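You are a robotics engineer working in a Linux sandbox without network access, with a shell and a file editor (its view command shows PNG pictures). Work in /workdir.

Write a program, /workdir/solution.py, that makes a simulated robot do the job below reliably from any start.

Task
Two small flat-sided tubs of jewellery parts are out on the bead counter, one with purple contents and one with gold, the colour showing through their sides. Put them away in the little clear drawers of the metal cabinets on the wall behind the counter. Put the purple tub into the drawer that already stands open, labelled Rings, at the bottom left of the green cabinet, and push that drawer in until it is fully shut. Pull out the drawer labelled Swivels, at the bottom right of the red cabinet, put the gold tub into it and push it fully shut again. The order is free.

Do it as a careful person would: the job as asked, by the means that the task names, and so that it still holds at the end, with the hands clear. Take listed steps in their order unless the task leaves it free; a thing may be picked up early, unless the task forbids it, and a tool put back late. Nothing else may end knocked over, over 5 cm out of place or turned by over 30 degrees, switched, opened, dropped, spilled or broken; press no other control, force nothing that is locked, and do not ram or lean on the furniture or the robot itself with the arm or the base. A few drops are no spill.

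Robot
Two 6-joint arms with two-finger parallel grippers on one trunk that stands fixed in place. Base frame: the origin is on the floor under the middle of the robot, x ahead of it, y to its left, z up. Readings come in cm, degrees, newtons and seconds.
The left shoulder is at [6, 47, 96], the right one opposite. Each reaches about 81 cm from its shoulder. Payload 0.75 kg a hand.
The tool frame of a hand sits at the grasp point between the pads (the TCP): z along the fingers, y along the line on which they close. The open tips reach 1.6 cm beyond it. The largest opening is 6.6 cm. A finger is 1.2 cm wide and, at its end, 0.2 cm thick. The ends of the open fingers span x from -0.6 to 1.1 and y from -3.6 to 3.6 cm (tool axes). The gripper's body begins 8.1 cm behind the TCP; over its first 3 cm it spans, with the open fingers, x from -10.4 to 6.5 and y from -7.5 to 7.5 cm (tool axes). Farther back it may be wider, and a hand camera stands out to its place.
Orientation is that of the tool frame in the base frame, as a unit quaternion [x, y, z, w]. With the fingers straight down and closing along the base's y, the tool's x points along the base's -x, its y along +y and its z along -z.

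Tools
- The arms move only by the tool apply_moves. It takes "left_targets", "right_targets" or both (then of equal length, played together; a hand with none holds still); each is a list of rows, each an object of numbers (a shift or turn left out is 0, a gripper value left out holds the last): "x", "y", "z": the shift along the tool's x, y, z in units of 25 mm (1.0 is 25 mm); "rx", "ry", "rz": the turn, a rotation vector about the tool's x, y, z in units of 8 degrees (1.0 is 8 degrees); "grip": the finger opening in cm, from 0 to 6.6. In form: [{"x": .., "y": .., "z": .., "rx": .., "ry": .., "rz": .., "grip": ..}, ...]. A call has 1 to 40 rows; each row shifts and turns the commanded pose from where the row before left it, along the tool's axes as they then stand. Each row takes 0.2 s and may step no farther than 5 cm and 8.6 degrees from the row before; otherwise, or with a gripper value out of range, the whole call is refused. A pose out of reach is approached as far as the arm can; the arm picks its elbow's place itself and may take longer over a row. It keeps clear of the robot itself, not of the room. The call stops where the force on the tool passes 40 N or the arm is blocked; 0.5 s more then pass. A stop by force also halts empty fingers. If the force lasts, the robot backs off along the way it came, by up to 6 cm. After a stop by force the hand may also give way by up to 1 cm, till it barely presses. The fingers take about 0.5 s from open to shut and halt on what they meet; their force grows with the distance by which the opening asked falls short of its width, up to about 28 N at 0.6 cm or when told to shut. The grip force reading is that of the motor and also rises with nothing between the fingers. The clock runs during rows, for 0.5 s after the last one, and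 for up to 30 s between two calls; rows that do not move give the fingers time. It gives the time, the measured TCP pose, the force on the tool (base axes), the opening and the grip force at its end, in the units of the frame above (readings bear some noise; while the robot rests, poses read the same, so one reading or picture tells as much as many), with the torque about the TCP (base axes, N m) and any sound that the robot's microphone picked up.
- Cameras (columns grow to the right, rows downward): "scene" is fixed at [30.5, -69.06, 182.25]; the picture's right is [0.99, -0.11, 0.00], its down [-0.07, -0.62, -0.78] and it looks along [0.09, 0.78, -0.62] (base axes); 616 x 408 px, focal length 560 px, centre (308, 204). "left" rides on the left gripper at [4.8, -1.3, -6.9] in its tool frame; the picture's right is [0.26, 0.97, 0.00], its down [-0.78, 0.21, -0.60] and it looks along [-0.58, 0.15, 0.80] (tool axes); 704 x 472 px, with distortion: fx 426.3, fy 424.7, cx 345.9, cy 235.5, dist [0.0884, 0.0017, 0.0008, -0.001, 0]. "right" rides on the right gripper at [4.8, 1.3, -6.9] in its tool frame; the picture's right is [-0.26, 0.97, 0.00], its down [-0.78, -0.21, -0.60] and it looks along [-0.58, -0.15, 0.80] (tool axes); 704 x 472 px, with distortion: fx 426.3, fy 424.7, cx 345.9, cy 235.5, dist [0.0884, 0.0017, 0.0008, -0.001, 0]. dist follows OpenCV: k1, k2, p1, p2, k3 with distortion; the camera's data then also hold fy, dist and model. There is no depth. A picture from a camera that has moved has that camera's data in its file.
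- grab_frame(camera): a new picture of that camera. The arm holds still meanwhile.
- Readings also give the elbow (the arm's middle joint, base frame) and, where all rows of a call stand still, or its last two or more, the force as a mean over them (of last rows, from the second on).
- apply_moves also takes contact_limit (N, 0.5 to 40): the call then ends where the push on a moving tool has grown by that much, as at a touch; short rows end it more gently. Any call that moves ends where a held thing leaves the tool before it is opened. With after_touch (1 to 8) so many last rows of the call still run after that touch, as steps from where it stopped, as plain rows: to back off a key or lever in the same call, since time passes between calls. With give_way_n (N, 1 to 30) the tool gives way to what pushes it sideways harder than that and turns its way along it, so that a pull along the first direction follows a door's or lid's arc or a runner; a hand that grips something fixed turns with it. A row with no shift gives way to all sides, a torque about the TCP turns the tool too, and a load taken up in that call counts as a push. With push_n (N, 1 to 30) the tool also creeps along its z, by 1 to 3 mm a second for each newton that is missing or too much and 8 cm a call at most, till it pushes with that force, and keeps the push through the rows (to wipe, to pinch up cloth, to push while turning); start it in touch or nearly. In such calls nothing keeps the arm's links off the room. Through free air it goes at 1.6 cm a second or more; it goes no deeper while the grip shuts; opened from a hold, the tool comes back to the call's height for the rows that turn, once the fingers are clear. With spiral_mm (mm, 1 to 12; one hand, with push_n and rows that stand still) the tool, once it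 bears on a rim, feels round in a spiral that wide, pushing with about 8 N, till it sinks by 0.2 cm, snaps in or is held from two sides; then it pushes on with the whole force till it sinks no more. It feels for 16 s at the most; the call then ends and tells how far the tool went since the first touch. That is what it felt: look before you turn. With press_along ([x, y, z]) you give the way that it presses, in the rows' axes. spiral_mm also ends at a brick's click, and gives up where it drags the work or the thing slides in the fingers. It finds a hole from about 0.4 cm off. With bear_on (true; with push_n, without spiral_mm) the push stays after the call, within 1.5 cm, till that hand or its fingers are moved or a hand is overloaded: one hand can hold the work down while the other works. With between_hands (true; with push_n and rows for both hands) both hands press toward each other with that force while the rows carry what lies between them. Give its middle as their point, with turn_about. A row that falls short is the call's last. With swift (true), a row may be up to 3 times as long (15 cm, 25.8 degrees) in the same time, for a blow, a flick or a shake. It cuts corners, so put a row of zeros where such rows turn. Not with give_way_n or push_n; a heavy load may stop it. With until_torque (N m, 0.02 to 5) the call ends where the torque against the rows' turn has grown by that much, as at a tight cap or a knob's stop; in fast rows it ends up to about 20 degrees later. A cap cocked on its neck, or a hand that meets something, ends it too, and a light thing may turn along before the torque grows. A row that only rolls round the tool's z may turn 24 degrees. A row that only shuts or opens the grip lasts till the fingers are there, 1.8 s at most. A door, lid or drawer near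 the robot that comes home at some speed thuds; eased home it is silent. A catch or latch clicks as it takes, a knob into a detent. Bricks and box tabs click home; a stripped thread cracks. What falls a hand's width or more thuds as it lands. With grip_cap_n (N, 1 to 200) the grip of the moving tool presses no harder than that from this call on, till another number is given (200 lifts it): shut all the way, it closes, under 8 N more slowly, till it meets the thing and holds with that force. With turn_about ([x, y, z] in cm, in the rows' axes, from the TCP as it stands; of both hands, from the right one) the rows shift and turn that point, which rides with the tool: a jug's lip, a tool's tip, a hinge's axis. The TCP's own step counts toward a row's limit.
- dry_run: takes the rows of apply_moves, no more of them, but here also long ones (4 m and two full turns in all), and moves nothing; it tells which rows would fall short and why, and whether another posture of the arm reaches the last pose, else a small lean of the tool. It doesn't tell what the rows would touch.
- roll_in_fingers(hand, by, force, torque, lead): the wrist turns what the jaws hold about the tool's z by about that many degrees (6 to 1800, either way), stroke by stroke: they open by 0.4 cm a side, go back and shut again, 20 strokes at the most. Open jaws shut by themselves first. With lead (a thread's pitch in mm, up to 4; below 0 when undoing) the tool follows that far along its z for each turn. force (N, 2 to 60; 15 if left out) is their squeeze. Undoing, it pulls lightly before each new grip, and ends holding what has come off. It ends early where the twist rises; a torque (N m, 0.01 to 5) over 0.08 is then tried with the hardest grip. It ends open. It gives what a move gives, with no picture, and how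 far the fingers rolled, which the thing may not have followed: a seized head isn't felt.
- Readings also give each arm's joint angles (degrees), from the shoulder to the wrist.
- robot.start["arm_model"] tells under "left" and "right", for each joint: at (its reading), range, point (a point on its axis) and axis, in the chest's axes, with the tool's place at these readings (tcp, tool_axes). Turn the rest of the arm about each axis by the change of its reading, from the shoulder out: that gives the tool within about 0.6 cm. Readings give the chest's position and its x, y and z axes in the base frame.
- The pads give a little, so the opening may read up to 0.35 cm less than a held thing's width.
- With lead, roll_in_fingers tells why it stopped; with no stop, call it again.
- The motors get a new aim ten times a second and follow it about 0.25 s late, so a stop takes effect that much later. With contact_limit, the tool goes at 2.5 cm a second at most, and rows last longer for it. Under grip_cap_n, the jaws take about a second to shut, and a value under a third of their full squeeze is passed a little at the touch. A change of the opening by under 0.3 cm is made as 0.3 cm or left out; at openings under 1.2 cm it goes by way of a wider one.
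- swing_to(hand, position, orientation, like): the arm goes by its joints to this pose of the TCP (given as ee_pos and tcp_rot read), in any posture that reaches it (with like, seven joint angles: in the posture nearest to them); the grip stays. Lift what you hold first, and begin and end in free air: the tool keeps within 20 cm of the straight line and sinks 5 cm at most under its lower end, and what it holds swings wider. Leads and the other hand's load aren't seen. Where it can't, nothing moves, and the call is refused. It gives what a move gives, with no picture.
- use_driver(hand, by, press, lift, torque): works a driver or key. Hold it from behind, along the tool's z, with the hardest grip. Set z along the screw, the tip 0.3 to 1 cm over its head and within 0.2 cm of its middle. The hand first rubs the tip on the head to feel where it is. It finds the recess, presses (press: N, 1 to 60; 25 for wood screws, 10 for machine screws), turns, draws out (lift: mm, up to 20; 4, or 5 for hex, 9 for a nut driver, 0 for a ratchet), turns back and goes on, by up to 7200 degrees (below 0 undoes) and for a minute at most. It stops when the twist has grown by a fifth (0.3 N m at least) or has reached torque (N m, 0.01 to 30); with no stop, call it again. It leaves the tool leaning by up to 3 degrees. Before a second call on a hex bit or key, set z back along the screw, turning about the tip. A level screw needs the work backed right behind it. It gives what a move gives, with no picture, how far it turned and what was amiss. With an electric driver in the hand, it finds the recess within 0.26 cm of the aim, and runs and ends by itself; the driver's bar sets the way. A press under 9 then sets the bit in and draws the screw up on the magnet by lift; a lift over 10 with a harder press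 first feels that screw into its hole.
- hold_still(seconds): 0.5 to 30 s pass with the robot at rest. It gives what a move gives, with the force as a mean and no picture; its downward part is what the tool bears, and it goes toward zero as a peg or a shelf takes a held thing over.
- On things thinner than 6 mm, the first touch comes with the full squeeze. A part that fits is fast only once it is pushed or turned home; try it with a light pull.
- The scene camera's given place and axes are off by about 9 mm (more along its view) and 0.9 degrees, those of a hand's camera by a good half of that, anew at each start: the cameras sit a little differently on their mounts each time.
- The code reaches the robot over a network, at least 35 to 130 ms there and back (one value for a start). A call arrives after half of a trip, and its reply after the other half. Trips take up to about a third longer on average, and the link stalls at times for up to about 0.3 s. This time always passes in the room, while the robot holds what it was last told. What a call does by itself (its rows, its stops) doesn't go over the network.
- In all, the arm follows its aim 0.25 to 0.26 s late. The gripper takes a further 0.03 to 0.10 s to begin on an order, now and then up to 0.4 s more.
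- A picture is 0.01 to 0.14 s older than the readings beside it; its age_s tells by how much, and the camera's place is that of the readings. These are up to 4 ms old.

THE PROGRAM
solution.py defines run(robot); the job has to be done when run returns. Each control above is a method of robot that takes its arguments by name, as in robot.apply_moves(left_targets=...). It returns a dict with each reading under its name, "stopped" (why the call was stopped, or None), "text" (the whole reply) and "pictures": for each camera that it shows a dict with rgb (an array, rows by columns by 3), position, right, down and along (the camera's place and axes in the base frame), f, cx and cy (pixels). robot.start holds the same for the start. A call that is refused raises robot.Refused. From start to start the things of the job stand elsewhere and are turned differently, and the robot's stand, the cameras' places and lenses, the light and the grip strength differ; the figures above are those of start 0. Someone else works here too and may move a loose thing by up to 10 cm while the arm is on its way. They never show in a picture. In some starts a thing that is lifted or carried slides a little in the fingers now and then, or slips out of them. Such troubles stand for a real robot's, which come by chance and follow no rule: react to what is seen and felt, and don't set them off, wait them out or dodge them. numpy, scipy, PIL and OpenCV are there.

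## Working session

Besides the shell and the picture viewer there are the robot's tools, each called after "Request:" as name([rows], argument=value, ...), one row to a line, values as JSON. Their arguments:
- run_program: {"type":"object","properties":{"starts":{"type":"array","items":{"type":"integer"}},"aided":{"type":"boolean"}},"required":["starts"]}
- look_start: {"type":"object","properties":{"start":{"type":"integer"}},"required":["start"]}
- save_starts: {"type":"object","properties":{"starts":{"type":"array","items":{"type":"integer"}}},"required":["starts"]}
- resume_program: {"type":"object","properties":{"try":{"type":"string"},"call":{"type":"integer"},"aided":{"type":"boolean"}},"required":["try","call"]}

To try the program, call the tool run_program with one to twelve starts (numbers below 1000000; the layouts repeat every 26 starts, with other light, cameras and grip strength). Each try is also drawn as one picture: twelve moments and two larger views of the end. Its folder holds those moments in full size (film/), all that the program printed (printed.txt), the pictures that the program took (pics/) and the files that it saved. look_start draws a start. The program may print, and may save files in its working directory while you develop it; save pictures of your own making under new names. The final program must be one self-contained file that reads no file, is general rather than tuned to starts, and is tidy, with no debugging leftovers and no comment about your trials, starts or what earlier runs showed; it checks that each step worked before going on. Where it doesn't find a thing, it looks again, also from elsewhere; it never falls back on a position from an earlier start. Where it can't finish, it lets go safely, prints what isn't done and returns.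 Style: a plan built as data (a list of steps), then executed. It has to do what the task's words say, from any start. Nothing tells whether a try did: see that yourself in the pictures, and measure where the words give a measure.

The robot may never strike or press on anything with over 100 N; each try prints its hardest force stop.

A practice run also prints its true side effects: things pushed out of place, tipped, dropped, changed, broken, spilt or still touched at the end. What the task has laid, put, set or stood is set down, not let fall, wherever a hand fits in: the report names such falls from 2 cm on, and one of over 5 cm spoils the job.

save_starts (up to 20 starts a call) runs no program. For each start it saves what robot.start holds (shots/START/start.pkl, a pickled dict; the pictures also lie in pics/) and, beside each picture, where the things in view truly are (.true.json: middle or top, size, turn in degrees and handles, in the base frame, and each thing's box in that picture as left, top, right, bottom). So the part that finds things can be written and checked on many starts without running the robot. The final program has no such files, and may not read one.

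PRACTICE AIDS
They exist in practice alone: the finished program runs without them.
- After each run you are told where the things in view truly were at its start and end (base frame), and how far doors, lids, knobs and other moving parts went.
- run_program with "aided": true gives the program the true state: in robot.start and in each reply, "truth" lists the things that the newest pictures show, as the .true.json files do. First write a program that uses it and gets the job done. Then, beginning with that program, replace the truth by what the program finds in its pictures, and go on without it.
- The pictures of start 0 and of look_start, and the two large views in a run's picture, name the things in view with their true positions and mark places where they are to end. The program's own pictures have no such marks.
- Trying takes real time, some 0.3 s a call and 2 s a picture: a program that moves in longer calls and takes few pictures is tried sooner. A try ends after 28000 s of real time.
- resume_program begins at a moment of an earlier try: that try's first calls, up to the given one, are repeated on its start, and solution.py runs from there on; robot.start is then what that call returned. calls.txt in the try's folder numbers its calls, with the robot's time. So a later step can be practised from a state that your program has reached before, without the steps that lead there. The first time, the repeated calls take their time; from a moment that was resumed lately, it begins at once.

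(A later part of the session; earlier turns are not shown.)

```bash
cd /workdir && cat mk.sh && wc -l src/*.py && cat src/a_geo.py
```

```text
#!/bin/bash
cd /workdir; if [ "$1" = final ]; then cat src/[a-w]_*.py > solution.py; else cat src/[a-w]_*.py src/z_dev.py $1 > solution.py; fi; python -m py_compile solution.py
  160 src/a_geo.py
  504 src/b_vis.py
  239 src/c_arm.py
  233 src/d_room.py
  413 src/e_job.py
   80 src/z_dev.py
 1629 total
"""Put the purple tub into the Rings drawer and the gold tub into the Swivels drawer.

Lengths are in cm, angles in degrees, and poses are 4 x 4 matrices. The room frame has the axes of
the base frame, shifted so that the Rings drawer lies at y = 0. The arm's readings are too rough
for drawers this small, so each hand is steered by its camera, which is first located against its
own fingers and then against the cabinets.

The fingers are too thick to go down into a drawer beside a tub. A tub is therefore held at one
end, lowered with its other end down until that end is on the drawer's floor, and then let go.
"""
import itertools
from collections import namedtuple

import cv2
import numpy as np
from scipy.spatial.transform import Rotation

X, Y, Z = np.eye(3)

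# The furniture, in the room frame.
COUNTER_Z, COUNTER_X = 86.0, 23.0
DRAWER_Y = {"Rings": 0.0, "Swivels": 14.0}
COLUMN_PITCH, ROW_PITCH, TRAVEL = 8.2, 6.6, 11.5
HANDLE_X, HANDLE_Z, HANDLE_HALF = 64.2, 100.2, (0.25, 1.47, 0.53)
FRONT_X, FRONT_Z, FRONT_HALF = 65.82, 101.55, (3.61, 3.05)
LABEL_Z, LABEL_HALF = 102.53, (3.11, 0.92)
FRAME_X, FRAME_Z, FRAME_SIDE = 65.97, 97.82, 4.29
FLOOR_Z, RIM_Z, INNER_HALF, OUTER_HALF = 98.8, 104.3, 3.3, 3.5

# A tub's frame lies in the middle of its lid, with x along its length and z up.
TUB_LENGTH, TUB_WIDTH, TUB_HEIGHT = 6.3, 4.7, 2.65

# The gripper, in the tool frame. A finger's sections are (z, least x, most x, inner y, outer y).
WIDE, TIP_Z = 6.6, 1.58
FINGER = np.array([(TIP_Z, -0.03, 0.94, 0.0, 0.23), (-3.3, -1.8, 1.95, 0.46, 2.3),
                   (-4.7, -2.6, 3.1, 0.6, 2.9), (-5.5, -2.7, 3.1, 0.7, 3.0)])


class Trouble(Exception):
    """A step did not work out."""


# ---------------------------------------------------------------- geometry

def unit(vector):
    return np.asarray(vector, float) / np.linalg.norm(vector)


def turn(axis, degrees):
    i, j = {"x": (1, 2), "y": (2, 0), "z": (0, 1)}[axis]
    cos, sin = np.cos(np.radians(degrees)), np.sin(np.radians(degrees))
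    matrix = np.eye(3)
    matrix[i, i], matrix[i, j], matrix[j, i], matrix[j, j] = cos, -sin, sin, cos
    return matrix


def pose(position, rotation=np.eye(3)):
    matrix = np.eye(4)
    matrix[:3, :3], matrix[:3, 3] = rotation, position
    return matrix


def pointing(heading, tilt, lean=0.0, at=(0, 0, 0)):
    """A tool pose whose fingers tilt from straight down toward the heading, camera on top."""
    rotation = turn("z", heading) @ turn("x", lean) @ turn("y", -tilt) @ turn("x", 180)
    return pose(at, rotation)


def shifted(frame, shift):
    return pose(frame[:3, 3] + shift, frame[:3, :3])


def nudged(frame, change):
    """The frame shifted and turned about its own origin; change may be a stack of 6-vectors."""
    change = np.asarray(change, float)
    out = np.broadcast_to(frame, change.shape[:-1] + (4, 4)).copy()
    out[..., :3, 3] += change[..., :3]
    spin = Rotation.from_rotvec(np.radians(change[..., 3:6])).as_matrix()
    out[..., :3, :3] = spin @ frame[:3, :3]
    return out


def offset(start, end):
    """The change that nudges start into end."""
    spin = Rotation.from_matrix(end[:3, :3] @ start[:3, :3].T).as_rotvec()
    return np.r_[end[:3, 3] - start[:3, 3], np.degrees(spin)]


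def distance(one, other):
    return np.linalg.norm(one[:3, 3] - other[:3, 3])


def heading_of(frame):
    return np.degrees(np.arctan2(frame[1, 0], frame[0, 0]))


def slant(frame):
    """How far a frame's z leans from the vertical."""
    return np.degrees(np.arccos(np.clip(frame[2, 2], -1, 1)))


def upmost(frame):
    """The axis of a frame, with its sign, that points most nearly up."""
    axis = np.abs(frame[2, :3]).argmax()
    return np.sign(frame[2, axis]) * np.eye(3)[axis]


def level(frame):
    """The frame turned so that this axis points straight up."""
    lean = np.cross(frame[:3, :3] @ upmost(frame), Z) + 1e-12
    return nudged(frame, np.r_[0, 0, 0, unit(lean) * np.degrees(np.arcsin(np.linalg.norm(lean)))])


def with_point_at(frame, point, place):
    """The frame shifted so that this point of it lies at that place."""
    return pose(place - frame[:3, :3] @ point, frame[:3, :3])


def placed(frame, points):
    return points @ frame[:3, :3].T + frame[:3, 3]


def spread(*sigmas):
    return np.diag(np.square(sigmas))


def finger_corners(opening, side, sections):
    return np.array([(x, side * (opening / 2 + y), z) for z, x0, x1, y0, y1 in sections
                     for x in (x0, x1) for y in (y0, y1)])


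TUB_SIZE, TUB_MIDDLE = np.array([TUB_LENGTH, TUB_WIDTH, TUB_HEIGHT]), -TUB_HEIGHT / 2 * Z
TUB_CORNERS = TUB_MIDDLE + TUB_SIZE * list(itertools.product((-0.5, 0.5), repeat=3))
FILLING_HALF, FILLING_MIDDLE, LID_THICKNESS = np.array([2.95, 2.15, 1.07]), -1.55 * Z, 0.4
RESTS = {"upright": np.eye(3), "on end": turn("y", 90), "on its side": turn("x", 90),
         "upside down": turn("x", 180)}


def rest_of(tub):
    """How a tub rests: one of RESTS."""
    x, y, z = upmost(tub)
    return "on end" if x else "on its side" if y else "upright" if z > 0 else "upside down"


def top_of(tub):
    """The middle of a tub's upmost face."""
    return placed(tub, TUB_MIDDLE + upmost(tub) * TUB_SIZE / 2)


def apart(tub, other):
    """How far apart the middles of two tubs are along the counter."""
    return np.linalg.norm((placed(tub, TUB_MIDDLE) - placed(other, TUB_MIDDLE))[:2])


def resting(rest, x, y, heading):
    """The pose of a tub that rests on the counter in this way."""
    rotation = turn("z", heading) @ RESTS[rest]
    height = np.abs(rotation[2]) @ TUB_SIZE
    return with_point_at(pose(np.zeros(3), rotation), TUB_MIDDLE, (x, y, COUNTER_Z + height / 2))
```

```bash
cd /workdir && cat src/b_vis.py
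```

```text
# ---------------------------------------------------------------- edge models

# An edge sample: a cue falls off across it toward "out"; only TINT may also rise. It
# shows when just one of its two faces is turned to the eye. Samples that "slide" move with the
# drawer that is being measured.
BLUE, RED, REDNESS, GREENNESS, TINT = range(5)
EDGE = np.dtype([("point", float, 3), ("along", float, 3), ("out", float, 3),
                 ("faces", float, (2, 3)), ("cue", int), ("slides", float)])


def edge(middle, half, out, cue, step, faces=None):
    count = max(1, int(2 * np.linalg.norm(half) / step))
    samples = np.zeros(count, EDGE)
    samples["point"] = middle + np.outer((np.arange(count) + 0.5) / count * 1.7 - 0.85, half)
    samples["along"], samples["out"], samples["cue"] = unit(half), unit(out), cue
    samples["faces"] = (X, -X) if faces is None else faces
    return samples


def rectangle(middle, a, b, cue, step, sign=1):
    sides = ((a, b), (b, a), (-a, b), (-b, a))
    return np.concatenate([edge(middle + out, half, sign * out, cue, step) for out, half in sides])


def outline(middle, half, cue, step):
    parts = []
    for k, si, sj in itertools.product(range(3), (-1, 1), (-1, 1)):
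        along, a, b = np.roll(np.diag(half), -k, axis=0) * np.array([[1], [si], [sj]])
        parts.append(edge(middle + a + b, along, unit(a) + unit(b), cue, step, (a, b)))
    return np.concatenate(parts)


def drawer_face(y, rise, step):
    label = rectangle(np.array([FRONT_X, y, LABEL_Z + rise]),
                      LABEL_HALF[0] * Y, LABEL_HALF[1] * Z, RED, 0.5)
    handle = outline(np.array([HANDLE_X, y, HANDLE_Z + rise]), HANDLE_HALF, BLUE, step)
    return np.concatenate([label, handle])


def drawer_gap(y, rise, cue):
    return rectangle(np.array([FRONT_X, y, FRONT_Z + rise]),
                     FRONT_HALF[0] * Y, FRONT_HALF[1] * Z, cue, 0.7, sign=-1)


def fixed_edges():
    """The two cabinets, without the two drawers of the job."""
    parts = []
    for y, way, cue in ((DRAWER_Y["Rings"], -1, GREENNESS), (DRAWER_Y["Swivels"], 1, REDNESS)):
        half = 2.5 * COLUMN_PITCH + FRAME_SIDE
        foot = np.array([FRAME_X, y + 2.5 * way * COLUMN_PITCH, FRAME_Z])
        parts.append(edge(foot, half * Y, -Z, cue, 0.5))
        for side in (-Y, Y):
            parts.append(edge(foot + half * side + 20 * Z, 20 * Z, side, cue, 0.7, (-X, side)))
        for column, row in list(itertools.product(range(6), range(6)))[1:]:
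            place = y + column * way * COLUMN_PITCH, row * ROW_PITCH
            parts += [drawer_face(*place, 0.4), drawer_gap(*place, cue)]
    return np.concatenate(parts)


FIXED_EDGES = fixed_edges()
LID_EDGES = rectangle(np.zeros(3), TUB_LENGTH / 2 * X, TUB_WIDTH / 2 * Y, BLUE, 0.25)
HELD_EDGES = np.concatenate([LID_EDGES] + [
    edge(FILLING_MIDDLE + (end - Z) * FILLING_HALF, Y * FILLING_HALF, end - Z, TINT, 0.25, (end, -Z))
    for end in (X, -X)])


def filling_top(up):
    """The middle and the two half sides of the filling's face that is up."""
    return FILLING_MIDDLE + up * FILLING_HALF, *(half for half in np.diag(FILLING_HALF) if not half @ up)


def tipped_edges(up):
    """The sides of what shows of a tipped tub from above: its filling and the rim of its lid."""
    middle, a, b = filling_top(up)
    sides = [edge(middle + out, half, out, TINT, 0.15)
             for out, half in ((a, b), (b, a), (-a, b), (-b, a)) if out[2] <= 0]
    if not up[2]:
        rim, half = up * TUB_SIZE / 2, np.cross(up, Z) * TUB_SIZE / 2
        sides += [edge(rim, half, Z, BLUE, 0.2), edge(rim - LID_THICKNESS * Z, half, -Z, BLUE, 0.3)]
    return sides


def drawer_edges(name, out):
    y = DRAWER_Y[name]
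    parts = [drawer_face(y, 0, 0.25)]
    if out < 1:
        parts.append(drawer_gap(y, 0, REDNESS if name == "Swivels" else GREENNESS))
    else:
        half = (out / 2 - 0.3, OUTER_HALF, (RIM_Z - FLOOR_Z) / 2 + 0.1)
        body = outline(np.array([FRONT_X + out / 2, y, RIM_Z - half[2]]), half, BLUE, 0.5)
        parts.append(body[body["along"][:, 0] != 0])
        parts.append(outline(np.array([FRONT_X + 0.08, y, FRONT_Z]), (0.08, *FRONT_HALF), BLUE, 0.5))
    samples = np.concatenate(parts)
    samples["point"] -= out * X
    return samples


def drawer_box(name, out, margin=0.0):
    middle = np.array([FRONT_X - out / 2, DRAWER_Y[name], FRONT_Z])
    half = np.array([out / 2, *FRONT_HALF]) + margin
    return middle - half, middle + half


def behind(eye, points, low, high):
    """Which points a box hides from the eye."""
    ray = points - eye + 1e-9
    near, far = np.sort([(low - eye) / ray, (high - eye) / ray], axis=0)
    enter, leave = near.max(axis=1), far.min(axis=1)
    return (enter < leave) & (enter < 1) & (leave > 0)


def cabinet_edges(eye, outs, measured=None):
    parts = {name: drawer_edges(name, out) for name, out in outs.items()}
    if measured:
        parts[measured]["slides"] = 1
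    parts["fixed"] = FIXED_EDGES
    for (name, out), other in itertools.product(outs.items(), parts):
        if out > 1 and other != name:
            parts[other] = parts[other][~behind(eye, parts[other]["point"], *drawer_box(name, out))]
    return np.concatenate(list(parts.values()))


def finger_edges(opening):
    """The silhouettes of both fingers near their tips, as their own camera sees them."""
    _, x0, x1, _, thickness = FINGER[0]
    parts = []
    for side in (-1, 1):
        mirror = np.array([1, side, 1])
        for start, run, out, step in (((x1, thickness), (0.58, 1.18, -2.8), (1, 1, 1), 0.22),
                                      ((x0, 0), (-1.48, 0.4, -4.2), (-1, -1, 0), 0.32),
                                      ((x0 + 0.1, 0), (x1 - x0 - 0.2, 0, 0), (0, -1, 1), 0.09)):
            half = np.array(run) / 2
            middle = np.array([start[0], start[1] + opening / 2, TIP_Z]) + half
            parts.append(edge(middle * mirror, half * mirror, -mirror * out, RED, step))
    return np.concatenate(parts)


# ---------------------------------------------------------------- pictures

Fit = namedtuple("Fit", "change covariance count share")
CELL = 0.25
GRID = np.mgrid[-1:1:15j, -1:1:15j].reshape(2, -1).T


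def counter_places(z):
    """A grid of points at this height over the counter; x grows with the column, y with the row."""
    xs, ys = np.meshgrid(np.arange(COUNTER_X - 5, FRAME_X + 2, CELL), np.arange(-30, 44, CELL))
    return np.stack([xs, ys, np.full_like(xs, z)], axis=-1)


def camera_pose(picture):
    axes = np.array([picture["right"], picture["down"], picture["along"]], float).T
    return pose(picture["position"], Rotation.from_matrix(axes).as_matrix())


class View:
    """One picture, and the fitting of edge models to it."""

    def __init__(self, picture):
        self.picture = picture
        self.rgb = cv2.GaussianBlur(np.asarray(picture["rgb"], np.float32), (0, 0), 0.8)
        self.size = np.array(self.rgb.shape[1::-1])
        self.free = np.ones(self.rgb.shape[:2], np.uint8)
        red, green, blue = cv2.split(self.rgb)
        ruddy = 2 * (red - 2 * green + blue) / (red + green + blue + 40)
        self.cues = [np.log(blue + 15), 1.5 * np.log(red + 15), np.maximum(ruddy, 0),
                     np.maximum(-ruddy, 0), 2 * np.log(blue + 15) - 1.5 * np.log(green + 15)]
        self.camera = camera_pose(picture)
        self.maps = {}

    def pixels(self, points, camera):
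        """Where points appear; camera may be a stack of poses."""
        local = (points - camera[..., None, :3, 3]) @ camera[..., :3, :3]
        depth = np.maximum(local[..., 2], 1e-3)
        x, y = np.clip(local[..., 0] / depth, -3, 3), np.clip(local[..., 1] / depth, -3, 3)
        lens, r2 = self.picture, x * x + y * y
        k1, k2, p1, p2, _ = lens.get("dist", np.zeros(5))
        gain = 1 + r2 * (k1 + r2 * k2)
        u = x * gain + 2 * p1 * x * y + p2 * (r2 + 2 * x * x)
        v = y * gain + 2 * p2 * x * y + p1 * (r2 + 2 * y * y)
        return np.stack([lens["cx"] + lens["f"] * u, lens["cy"] + lens.get("fy", lens["f"]) * v], -1)

    def hide(self, corners, camera):
        """Leave out the part of the picture that a convex body covers."""
        pairs = np.array(list(itertools.combinations(corners, 2)))
        points = np.linspace(pairs[:, 0], pairs[:, 1], 12).reshape(-1, 3)
        hull = cv2.convexHull(self.pixels(points, camera).astype(np.int32))
        cv2.fillPoly(self.free, [hull], 0)
        cv2.polylines(self.free, [hull], True, 0, 9)
        self.maps.clear()

    def sees(self, pixels):
        u, v = np.moveaxis(np.clip(pixels, 0, self.size - 1).astype(int), -1, 0)
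        return ((pixels > 3) & (pixels < self.size - 4)).all(axis=-1) & (self.free[v, u] > 0)

    @staticmethod
    def sample(image, pixels):
        return cv2.remap(image, pixels.astype(np.float32), None, cv2.INTER_LINEAR,
                         borderMode=cv2.BORDER_REPLICATE)

    def project(self, edges, camera_of, change):
        points = edges["point"]
        if change.shape[-1] > 6:
            points = points - (change[..., 6, None] * edges["slides"])[..., None] * X
        return self.pixels(points, camera_of(change))

    def normals(self, edges, camera):
        at = self.pixels(edges["point"], camera)
        along, out = (self.pixels(edges["point"] + 0.01 * edges[key], camera) - at
                      for key in ("along", "out"))
        normal = along[:, ::-1] * (-1, 1) / (np.linalg.norm(along, axis=1, keepdims=True) + 1e-12)
        return normal * np.where((normal * out).sum(axis=1, keepdims=True) < 0, -1, 1)

    def edge_map(self, kind, blur, contrast):
        """Half-size picture of how well each place passes for an edge of this cue and sector."""
        if (kind, blur, contrast) in self.maps:
            return self.maps[kind, blur, contrast]
        small, angle = cv2.pyrDown(self.cues[kind // 20]), kind % 20 * np.pi / 10
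        du, dv = (cv2.Sobel(small, cv2.CV_32F, *order, scale=-0.125) for order in ((1, 0), (0, 1)))
        cos, sin = float(np.cos(angle)), float(np.sin(angle))
        fall = np.abs(du * cos + dv * sin) if kind // 20 == TINT else du * cos + dv * sin
        slope = np.maximum(fall - 1.5 * np.abs(dv * cos - du * sin), 0)
        free = self.free[::2, ::2]
        strength = cv2.dilate(free * slope / (slope + contrast), np.ones((3, 3)))
        near, far = (cv2.GaussianBlur(strength, (0, 0), sigma) for sigma in (blur, 2 * blur + 3))
        self.maps[kind, blur, contrast] = np.pad(((near - 0.7 * far) * free)[1:-1, 1:-1], 1)
        return self.maps[kind, blur, contrast]

    def search(self, edges, camera_of, prior, contrast, tries, keep=4):
        """The most promising changes, from random draws that narrow round the best ones."""
        random = np.random.default_rng(0)
        root = np.linalg.cholesky(prior).T
        draws = 1.3 * random.standard_normal((tries, len(prior)))
        draws[0] = 0
        edges = edges[self.sees(self.project(edges, camera_of, draws[:40] @ root)).any(axis=0)]
        edges = random.permutation(edges)[:350]
        normal = self.normals(edges, camera_of(np.zeros(len(prior))))
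        sector = np.round(np.arctan2(normal[:, 1], normal[:, 0]) / np.pi * 10).astype(int) % 20
        kinds, kind = np.unique(20 * edges["cue"] + sector, return_inverse=True)
        if len(edges) < 10:
            return [draws[0]]

        def scores(draws, maps):
            at = np.clip(self.project(edges, camera_of, draws @ root), 0, self.size - 1) // 2
            at = at.astype(int)
            return maps[kind, at[..., 1], at[..., 0]].sum(axis=1)

        for blur, steps in ((3.0, (0.4, 0.25, 0.15)), (1.2, (0.15, 0.1, 0.05))):
            maps = np.array([self.edge_map(k, blur, contrast) for k in kinds])
            draws = draws[np.argsort(-scores(draws, maps))[:24]]
            for step in steps:
                brood = draws[:, None] + step * random.standard_normal((len(draws), 40, len(prior)))
                brood[:, 0] = draws
                score = scores(brood.reshape(-1, len(prior)), maps).reshape(len(draws), -1)
                draws = brood[np.arange(len(draws)), score.argmax(axis=1)]
        return draws[np.argsort(-score.max(axis=1))[:keep]] @ root

    def match(self, edges, pixels, normal, reach, contrast):
        """The nearest fitting edge across each sample, and a weight for it."""
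        steps = np.arange(-reach - 1, reach + 1.01, 0.5)
        line = pixels[:, None] + steps[:, None] * normal[:, None]
        profile = np.choose(edges["cue"][:, None], [self.sample(cue, line) for cue in self.cues])
        fall, steps = profile[:, :-2] - profile[:, 2:], steps[2:-2]
        fall = np.where(edges["cue"][:, None] == TINT, np.abs(fall), fall)
        before, here, after = fall[:, :-2], fall[:, 1:-1], fall[:, 2:]
        peak = np.where((here >= before) & (here > after), np.maximum(here, 0), 0)
        best = (peak / (peak + contrast) * np.exp(-0.5 * (steps / reach) ** 2)).argmax(axis=1)
        before, here, after, peak = (a[np.arange(len(best)), best] for a in (before, here, after, peak))
        fine = np.clip(0.25 * (before - after) / (before - 2 * here + after - 1e-9), -0.5, 0.5)
        found = pixels + (steps[best] + fine)[:, None] * normal
        return found, np.clip(1.25 * peak / contrast - 0.25, 0, 1) * self.sees(found)

    def refine(self, edges, camera_of, prior, change, contrast, reaches=(8, 5, 3, 2)):
        """Robust least squares on the distances between the samples and the picture's edges."""
        stiffness = np.linalg.inv(prior)
        probes = np.vstack([np.zeros(len(change)), 1e-3 * np.eye(len(change))])
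        for reach in reaches:
            pixels = self.project(edges, camera_of, change)
            shown = self.sees(pixels)
            if shown.sum() < 10:
                return Fit(change, prior, 0, 0.0)
            normal = self.normals(edges[shown], camera_of(change))
            found, weight = self.match(edges[shown], pixels[shown], normal, reach, contrast)
            for _ in range(4):
                gaps = ((self.project(edges[shown], camera_of, change + probes) - found) * normal).sum(-1)
                gap, slope = gaps[0], 1e3 * (gaps[1:] - gaps[0])
                trust = weight / (1 + (2 * gap / reach) ** 2) ** 2 / reach ** 2
                hessian = (slope * trust) @ slope.T + stiffness
                change = change - np.linalg.solve(hessian, slope @ (trust * gap) + stiffness @ change)
        good = (np.abs(gap) < 1.3) & (weight > 0.2)
        return Fit(change, np.linalg.inv(hessian), int(good.sum()), good.mean())

    def fit(self, edges, camera_of, prior, contrast=0.06, tries=1500):
        """The change that lays a model on the picture; camera_of(change) is in the model's frame."""
        eye = camera_of(np.zeros(len(prior)))[:3, 3]
        facing = np.einsum("nij,nj->ni", edges["faces"], eye - edges["point"]) > 0
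        edges = edges[facing[:, 0] != facing[:, 1]]
        starts = self.search(edges, camera_of, prior, contrast, tries)
        fits = [self.refine(edges, camera_of, prior, start, contrast) for start in starts]
        return max(fits, key=lambda fit: fit.count * fit.share)

    def fit_lid(self, guess, prior, camera, edges=LID_EDGES, contrast=0.1):
        """A tub's pose near a guess, with the quality of the fit."""
        fit = self.fit(edges, lambda change: np.linalg.inv(nudged(guess, change)) @ camera,
                       prior, contrast, tries=800)
        return nudged(guess, fit.change), fit

    def support(self, side, camera):
        """The share of a side's samples that lie on one straight, sharp edge."""
        pixels = self.pixels(side["point"], camera)
        shown = self.sees(pixels)
        if shown.mean() < 0.4:
            return 0.3
        normal = self.normals(side, camera)
        found, weight = self.match(side, pixels, normal, 3, 0.15)
        gap = ((found - pixels) * normal).sum(axis=1)[shown]
        return (weight[shown] * (np.abs(gap - np.median(gap)) < 0.8)).mean()

    def fit_tipped(self, guess, prior):
        """A tipped tub's pose near a guess, and how well the picture bears it out, from 0 to 1."""
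        sides, pivot = tipped_edges(upmost(guess)), pose(top_of(guess))

        def tub_at(change):
            return nudged(pivot, change) @ np.linalg.inv(pivot) @ guess

        fit = self.fit(np.concatenate(sides), lambda change: np.linalg.inv(tub_at(change)) @ self.camera,
                       prior, contrast=0.1, tries=400)
        tub = tub_at(fit.change)
        support = [self.support(side, np.linalg.inv(tub) @ self.camera) + 0.02 for side in sides]
        return level(tub), np.exp(np.log(support).mean()) if self.colour(tub) else 0.0

    def room_camera(self, outs, aim):
        """The camera's pose in the room frame, wherever along the wall it is, or None.

        The drawer columns all look alike, so it is the open drawer that tells which is which.
        aim is how far the camera's given axes may be off.
        """
        def fit(edges, camera, prior, tries):
            found = self.fit(edges, lambda change: nudged(camera, change), prior, tries=tries)
            return found, nudged(camera, found.change)

        def cabinets(camera, along):
            prior = spread(1.5, along, 0.7, aim, aim, aim)
            found, camera = fit(cabinet_edges(camera[:3, 3], outs), camera, prior, 1500)
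            return found.count * found.share, camera

        def columns(camera):
            for k in range(-3, 4):
                score, other = cabinets(shifted(camera, k * COLUMN_PITCH * Y), 1)
                prior = spread(0.2, 0.2, 0.2, 0.05, 0.05, 0.05)
                found, _ = fit(drawer_edges("Rings", outs["Rings"]), other, prior, 50)
                if found.share > 0.48 and found.count > 50 and score > 150:
                    yield score * found.share, other

        def best(results):
            return max(results, key=lambda result: result[0], default=(0, None))[1]

        rough = best(cabinets(shifted(self.camera, y * Y), 6) for y in range(-48, 49, 16))
        camera = best(columns(rough))
        return None if camera is None else best(cabinets(guess, 1) for guess in (
            shifted(camera, rise * Z) for rise in (-1, 0, 1)))

    def drawer_out(self, drawer):
        """How far a drawer is out, by its label and handle alone; None if they are not seen."""
        found = []
        for guess in np.linspace(0, TRAVEL, 13):
            edges = drawer_face(DRAWER_Y[drawer], 0, 0.25)
            edges["point"] -= guess * X
            edges["slides"] = 1
            fit = self.fit(edges, lambda change: nudged(self.camera, change),
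                           spread(0.05, 0.1, 0.1, 0.1, 0.1, 0.1, 0.35), tries=100)
            if fit.count >= 24 and fit.share > 0.7:
                found.append((fit.count * fit.share, guess + fit.change[6]))
        return max(found)[1] if found else None

    def tub_near(self, guess):
        """The pose of a tub that rests on the counter close to a guess, or None."""
        prior = spread(0.8, 0.8, 0.4, 1, 1, 5)
        if rest_of(guess) == "upright":
            tub, fit = self.fit_lid(guess, prior, self.camera)
            fits = fit.count >= 45 and fit.share > 0.75
        else:
            tub, score = self.fit_tipped(guess, prior)
            fits = score > 0.45
        return level(tub) if fits and distance(tub, guess) < 2.5 else None

    def is_pale(self, tub):
        """Whether the lid's area is nearly colourless, as a frosted lid is."""
        inside = np.concatenate([scale * LID_EDGES["point"] for scale in (0.3, 0.6, 0.85)])
        pixels = self.pixels(placed(tub, inside), self.camera)
        if self.sees(pixels).sum() < 30:
            return False
        colours = self.sample(self.rgb, pixels[None, self.sees(pixels)])[0]
        low, high = colours.min(axis=1), colours.max(axis=1)
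        return ((high < 1.6 * low) & (low > 0.55 * np.median(low))).mean() > 0.85

    def filling(self, points):
        """The colour of the filling that shows at these points, or None if that is something else."""
        pixels = self.pixels(points, self.camera)
        if self.sees(pixels).mean() < 0.4:
            return None
        red, green, blue = np.log(self.sample(self.rgb, pixels[None, self.sees(pixels)])[0].T + 15)
        if np.median(blue - green) > 0.15 and np.median(red - green) > 0.02:
            return "purple"
        speckled = np.std(red - green) + np.std(blue - green) > 0.15
        return "gold" if speckled and -1.1 < np.median(blue - green) < 0 else None

    def colour(self, tub):
        """What shows through a tub's sides: "purple", "gold", or None if that cannot be told."""
        if rest_of(tub) != "upright":
            middle, a, b = filling_top(upmost(tub))
            return self.filling(placed(tub, middle + 0.8 * GRID @ (a, b)))
        camera = np.linalg.inv(tub) @ self.camera
        top = self.pixels(LID_EDGES["point"], camera)
        foot = self.pixels(LID_EDGES["point"] - 0.15 * LID_EDGES["out"] - TUB_HEIGHT * Z, camera)
        band = ((foot - top) * self.normals(LID_EDGES, camera)).sum(axis=1)
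        pixels = 0.4 * top + 0.6 * foot
        pixels = pixels[(band > max(4, 0.6 * band.max())) & self.sees(pixels)]
        if len(pixels) < 8:
            return None
        red, green, blue = self.sample(self.rgb, pixels[None])[0].T
        violet = np.median((red - 3 * green + 2 * blue) / (red + green + blue + 15))
        return "purple" if violet > -0.02 else "gold" if violet < -0.09 else None

    def bare(self, places, tubs):
        """Which places on the counter show bare wood, or are covered by no more than a tub."""
        pixels = self.pixels(places, self.camera)
        red, green, blue = cv2.split(self.sample(self.rgb, pixels) + 5)
        wood = (green > 0.58 * red) & (green < 0.95 * red) & (blue > 0.22 * red) & (blue < green)
        covered = np.zeros(self.free.shape, np.uint8)
        for tub in tubs:
            corners = self.pixels(placed(tub, 1.15 * TUB_CORNERS), self.camera)
            cv2.fillPoly(covered, [cv2.convexHull(corners.astype(np.int32))], 1)
        return (wood & (red > 45) | (self.sample(covered, pixels) > 0)) & self.sees(pixels)

    def tubs(self):
        """The poses of the tubs on the counter. Tipped ones can be made out only from close by."""
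        upright = self.upright_tubs()
        close = self.camera[2, 3] < COUNTER_Z + 50
        return upright + (self.tipped_tubs(upright) if close else [])

    def tipped_tubs(self, upright):
        """The poses of tipped tubs, sought where the tint is busy and no upright tub stands."""
        places = counter_places(COUNTER_Z + 4.5)
        pixels = self.pixels(places, self.camera)
        dy, dx = np.gradient(self.sample(self.cues[TINT], pixels))
        slope = self.sees(pixels) * np.hypot(dx, dy)
        busy = cv2.GaussianBlur(np.float32(slope / (slope + 0.15)), (0, 0), 1.3 / CELL)
        found = []
        for _ in range(10):
            at = np.unravel_index(busy.argmax(), busy.shape)
            if busy[at] < 0.38 or len(upright + found) == 2:
                break
            near = np.linalg.norm(places - places[at], axis=-1)
            busy[near < 5] = 0
            filled = [place for place in places[at] + np.array([0 * X, X, Y, -X, -Y])
                      if self.filling(place + 0.7 * GRID @ (X, Y))]
            if filled and all(apart(tub, pose(places[at])) > 4 for tub in upright + found):
                grain = np.angle((slope * np.exp(4j * np.arctan2(dy, dx)))[near < 4].sum(), deg=True) / 4
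                found += self.tipped_at(np.mean(filled, axis=0), grain)
        return found

    def tipped_at(self, place, grain):
        """A list of the tipped tub, if any, whose top is seen toward this place along this grain."""
        eye, results = self.camera[:3, 3], []
        for rest, quarters in itertools.product(list(RESTS)[1:], range(4)):
            guess = resting(rest, 0, 0, grain + 90 * quarters)
            top = eye + (place - eye) * (top_of(guess)[2] - eye[2]) / (place[2] - eye[2])
            results.append(self.fit_tipped(shifted(guess, top - top_of(guess)), spread(0.7, 0.7, 0.3, 1, 1, 8)))
        # A small face may also fit within a larger one, so the flatter rests are favoured.
        tub, score = max(results, key=lambda result: result[1] - 0.04 * top_of(result[0])[2])
        return [tub] if score > 0.55 else []

    def upright_tubs(self):
        """The poses of the tubs that stand on the counter."""
        places = counter_places(COUNTER_Z + TUB_HEIGHT)
        pixels = self.pixels(places, self.camera)
        shown = self.sees(pixels).astype(np.float32)
        red, _, blue = cv2.split(self.sample(self.rgb, pixels))
        radius = CELL * np.hypot(*np.mgrid[-20:21, -20:21])
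        disc, ring = np.float32(radius < 2.2), np.float32((radius > 3.9) & (radius < 5))

        def mean(image, area):
            return cv2.filter2D(image * shown, -1, area) / (cv2.filter2D(shown, -1, area) + 1e-3)

        pale = np.log(blue + 15) - np.maximum(np.log((red + 15) / (blue + 15)), 0)
        stands_out = (mean(pale, disc) - mean(pale, ring)) * (mean(blue, disc) > 0.7 * mean(red, disc))
        stands_out *= (cv2.filter2D(shown, -1, disc) > 0.6 * disc.sum()) & (places[..., 0] > COUNTER_X)
        found = []
        for _ in range(6):
            at = np.unravel_index(stands_out.argmax(), stands_out.shape)
            if stands_out[at] < 0.25:
                break
            stands_out[np.linalg.norm(places - places[at], axis=-1) < 4] = 0
            guesses = [pose(places[at], turn("z", heading)) for heading in (0, 60, 120)]
            prior = spread(0.5, 0.5, 0.6, 1, 1, 15)
            tub, fit = max((self.fit_lid(guess, prior, self.camera) for guess in guesses),
                           key=lambda result: result[1].count)
            new = all(distance(tub, other) > 4 for other in found)
            if new and fit.share > 0.75 and fit.count > 0.5 * len(LID_EDGES) and self.is_pale(tub):
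                found.append(level(tub))
        return found
```

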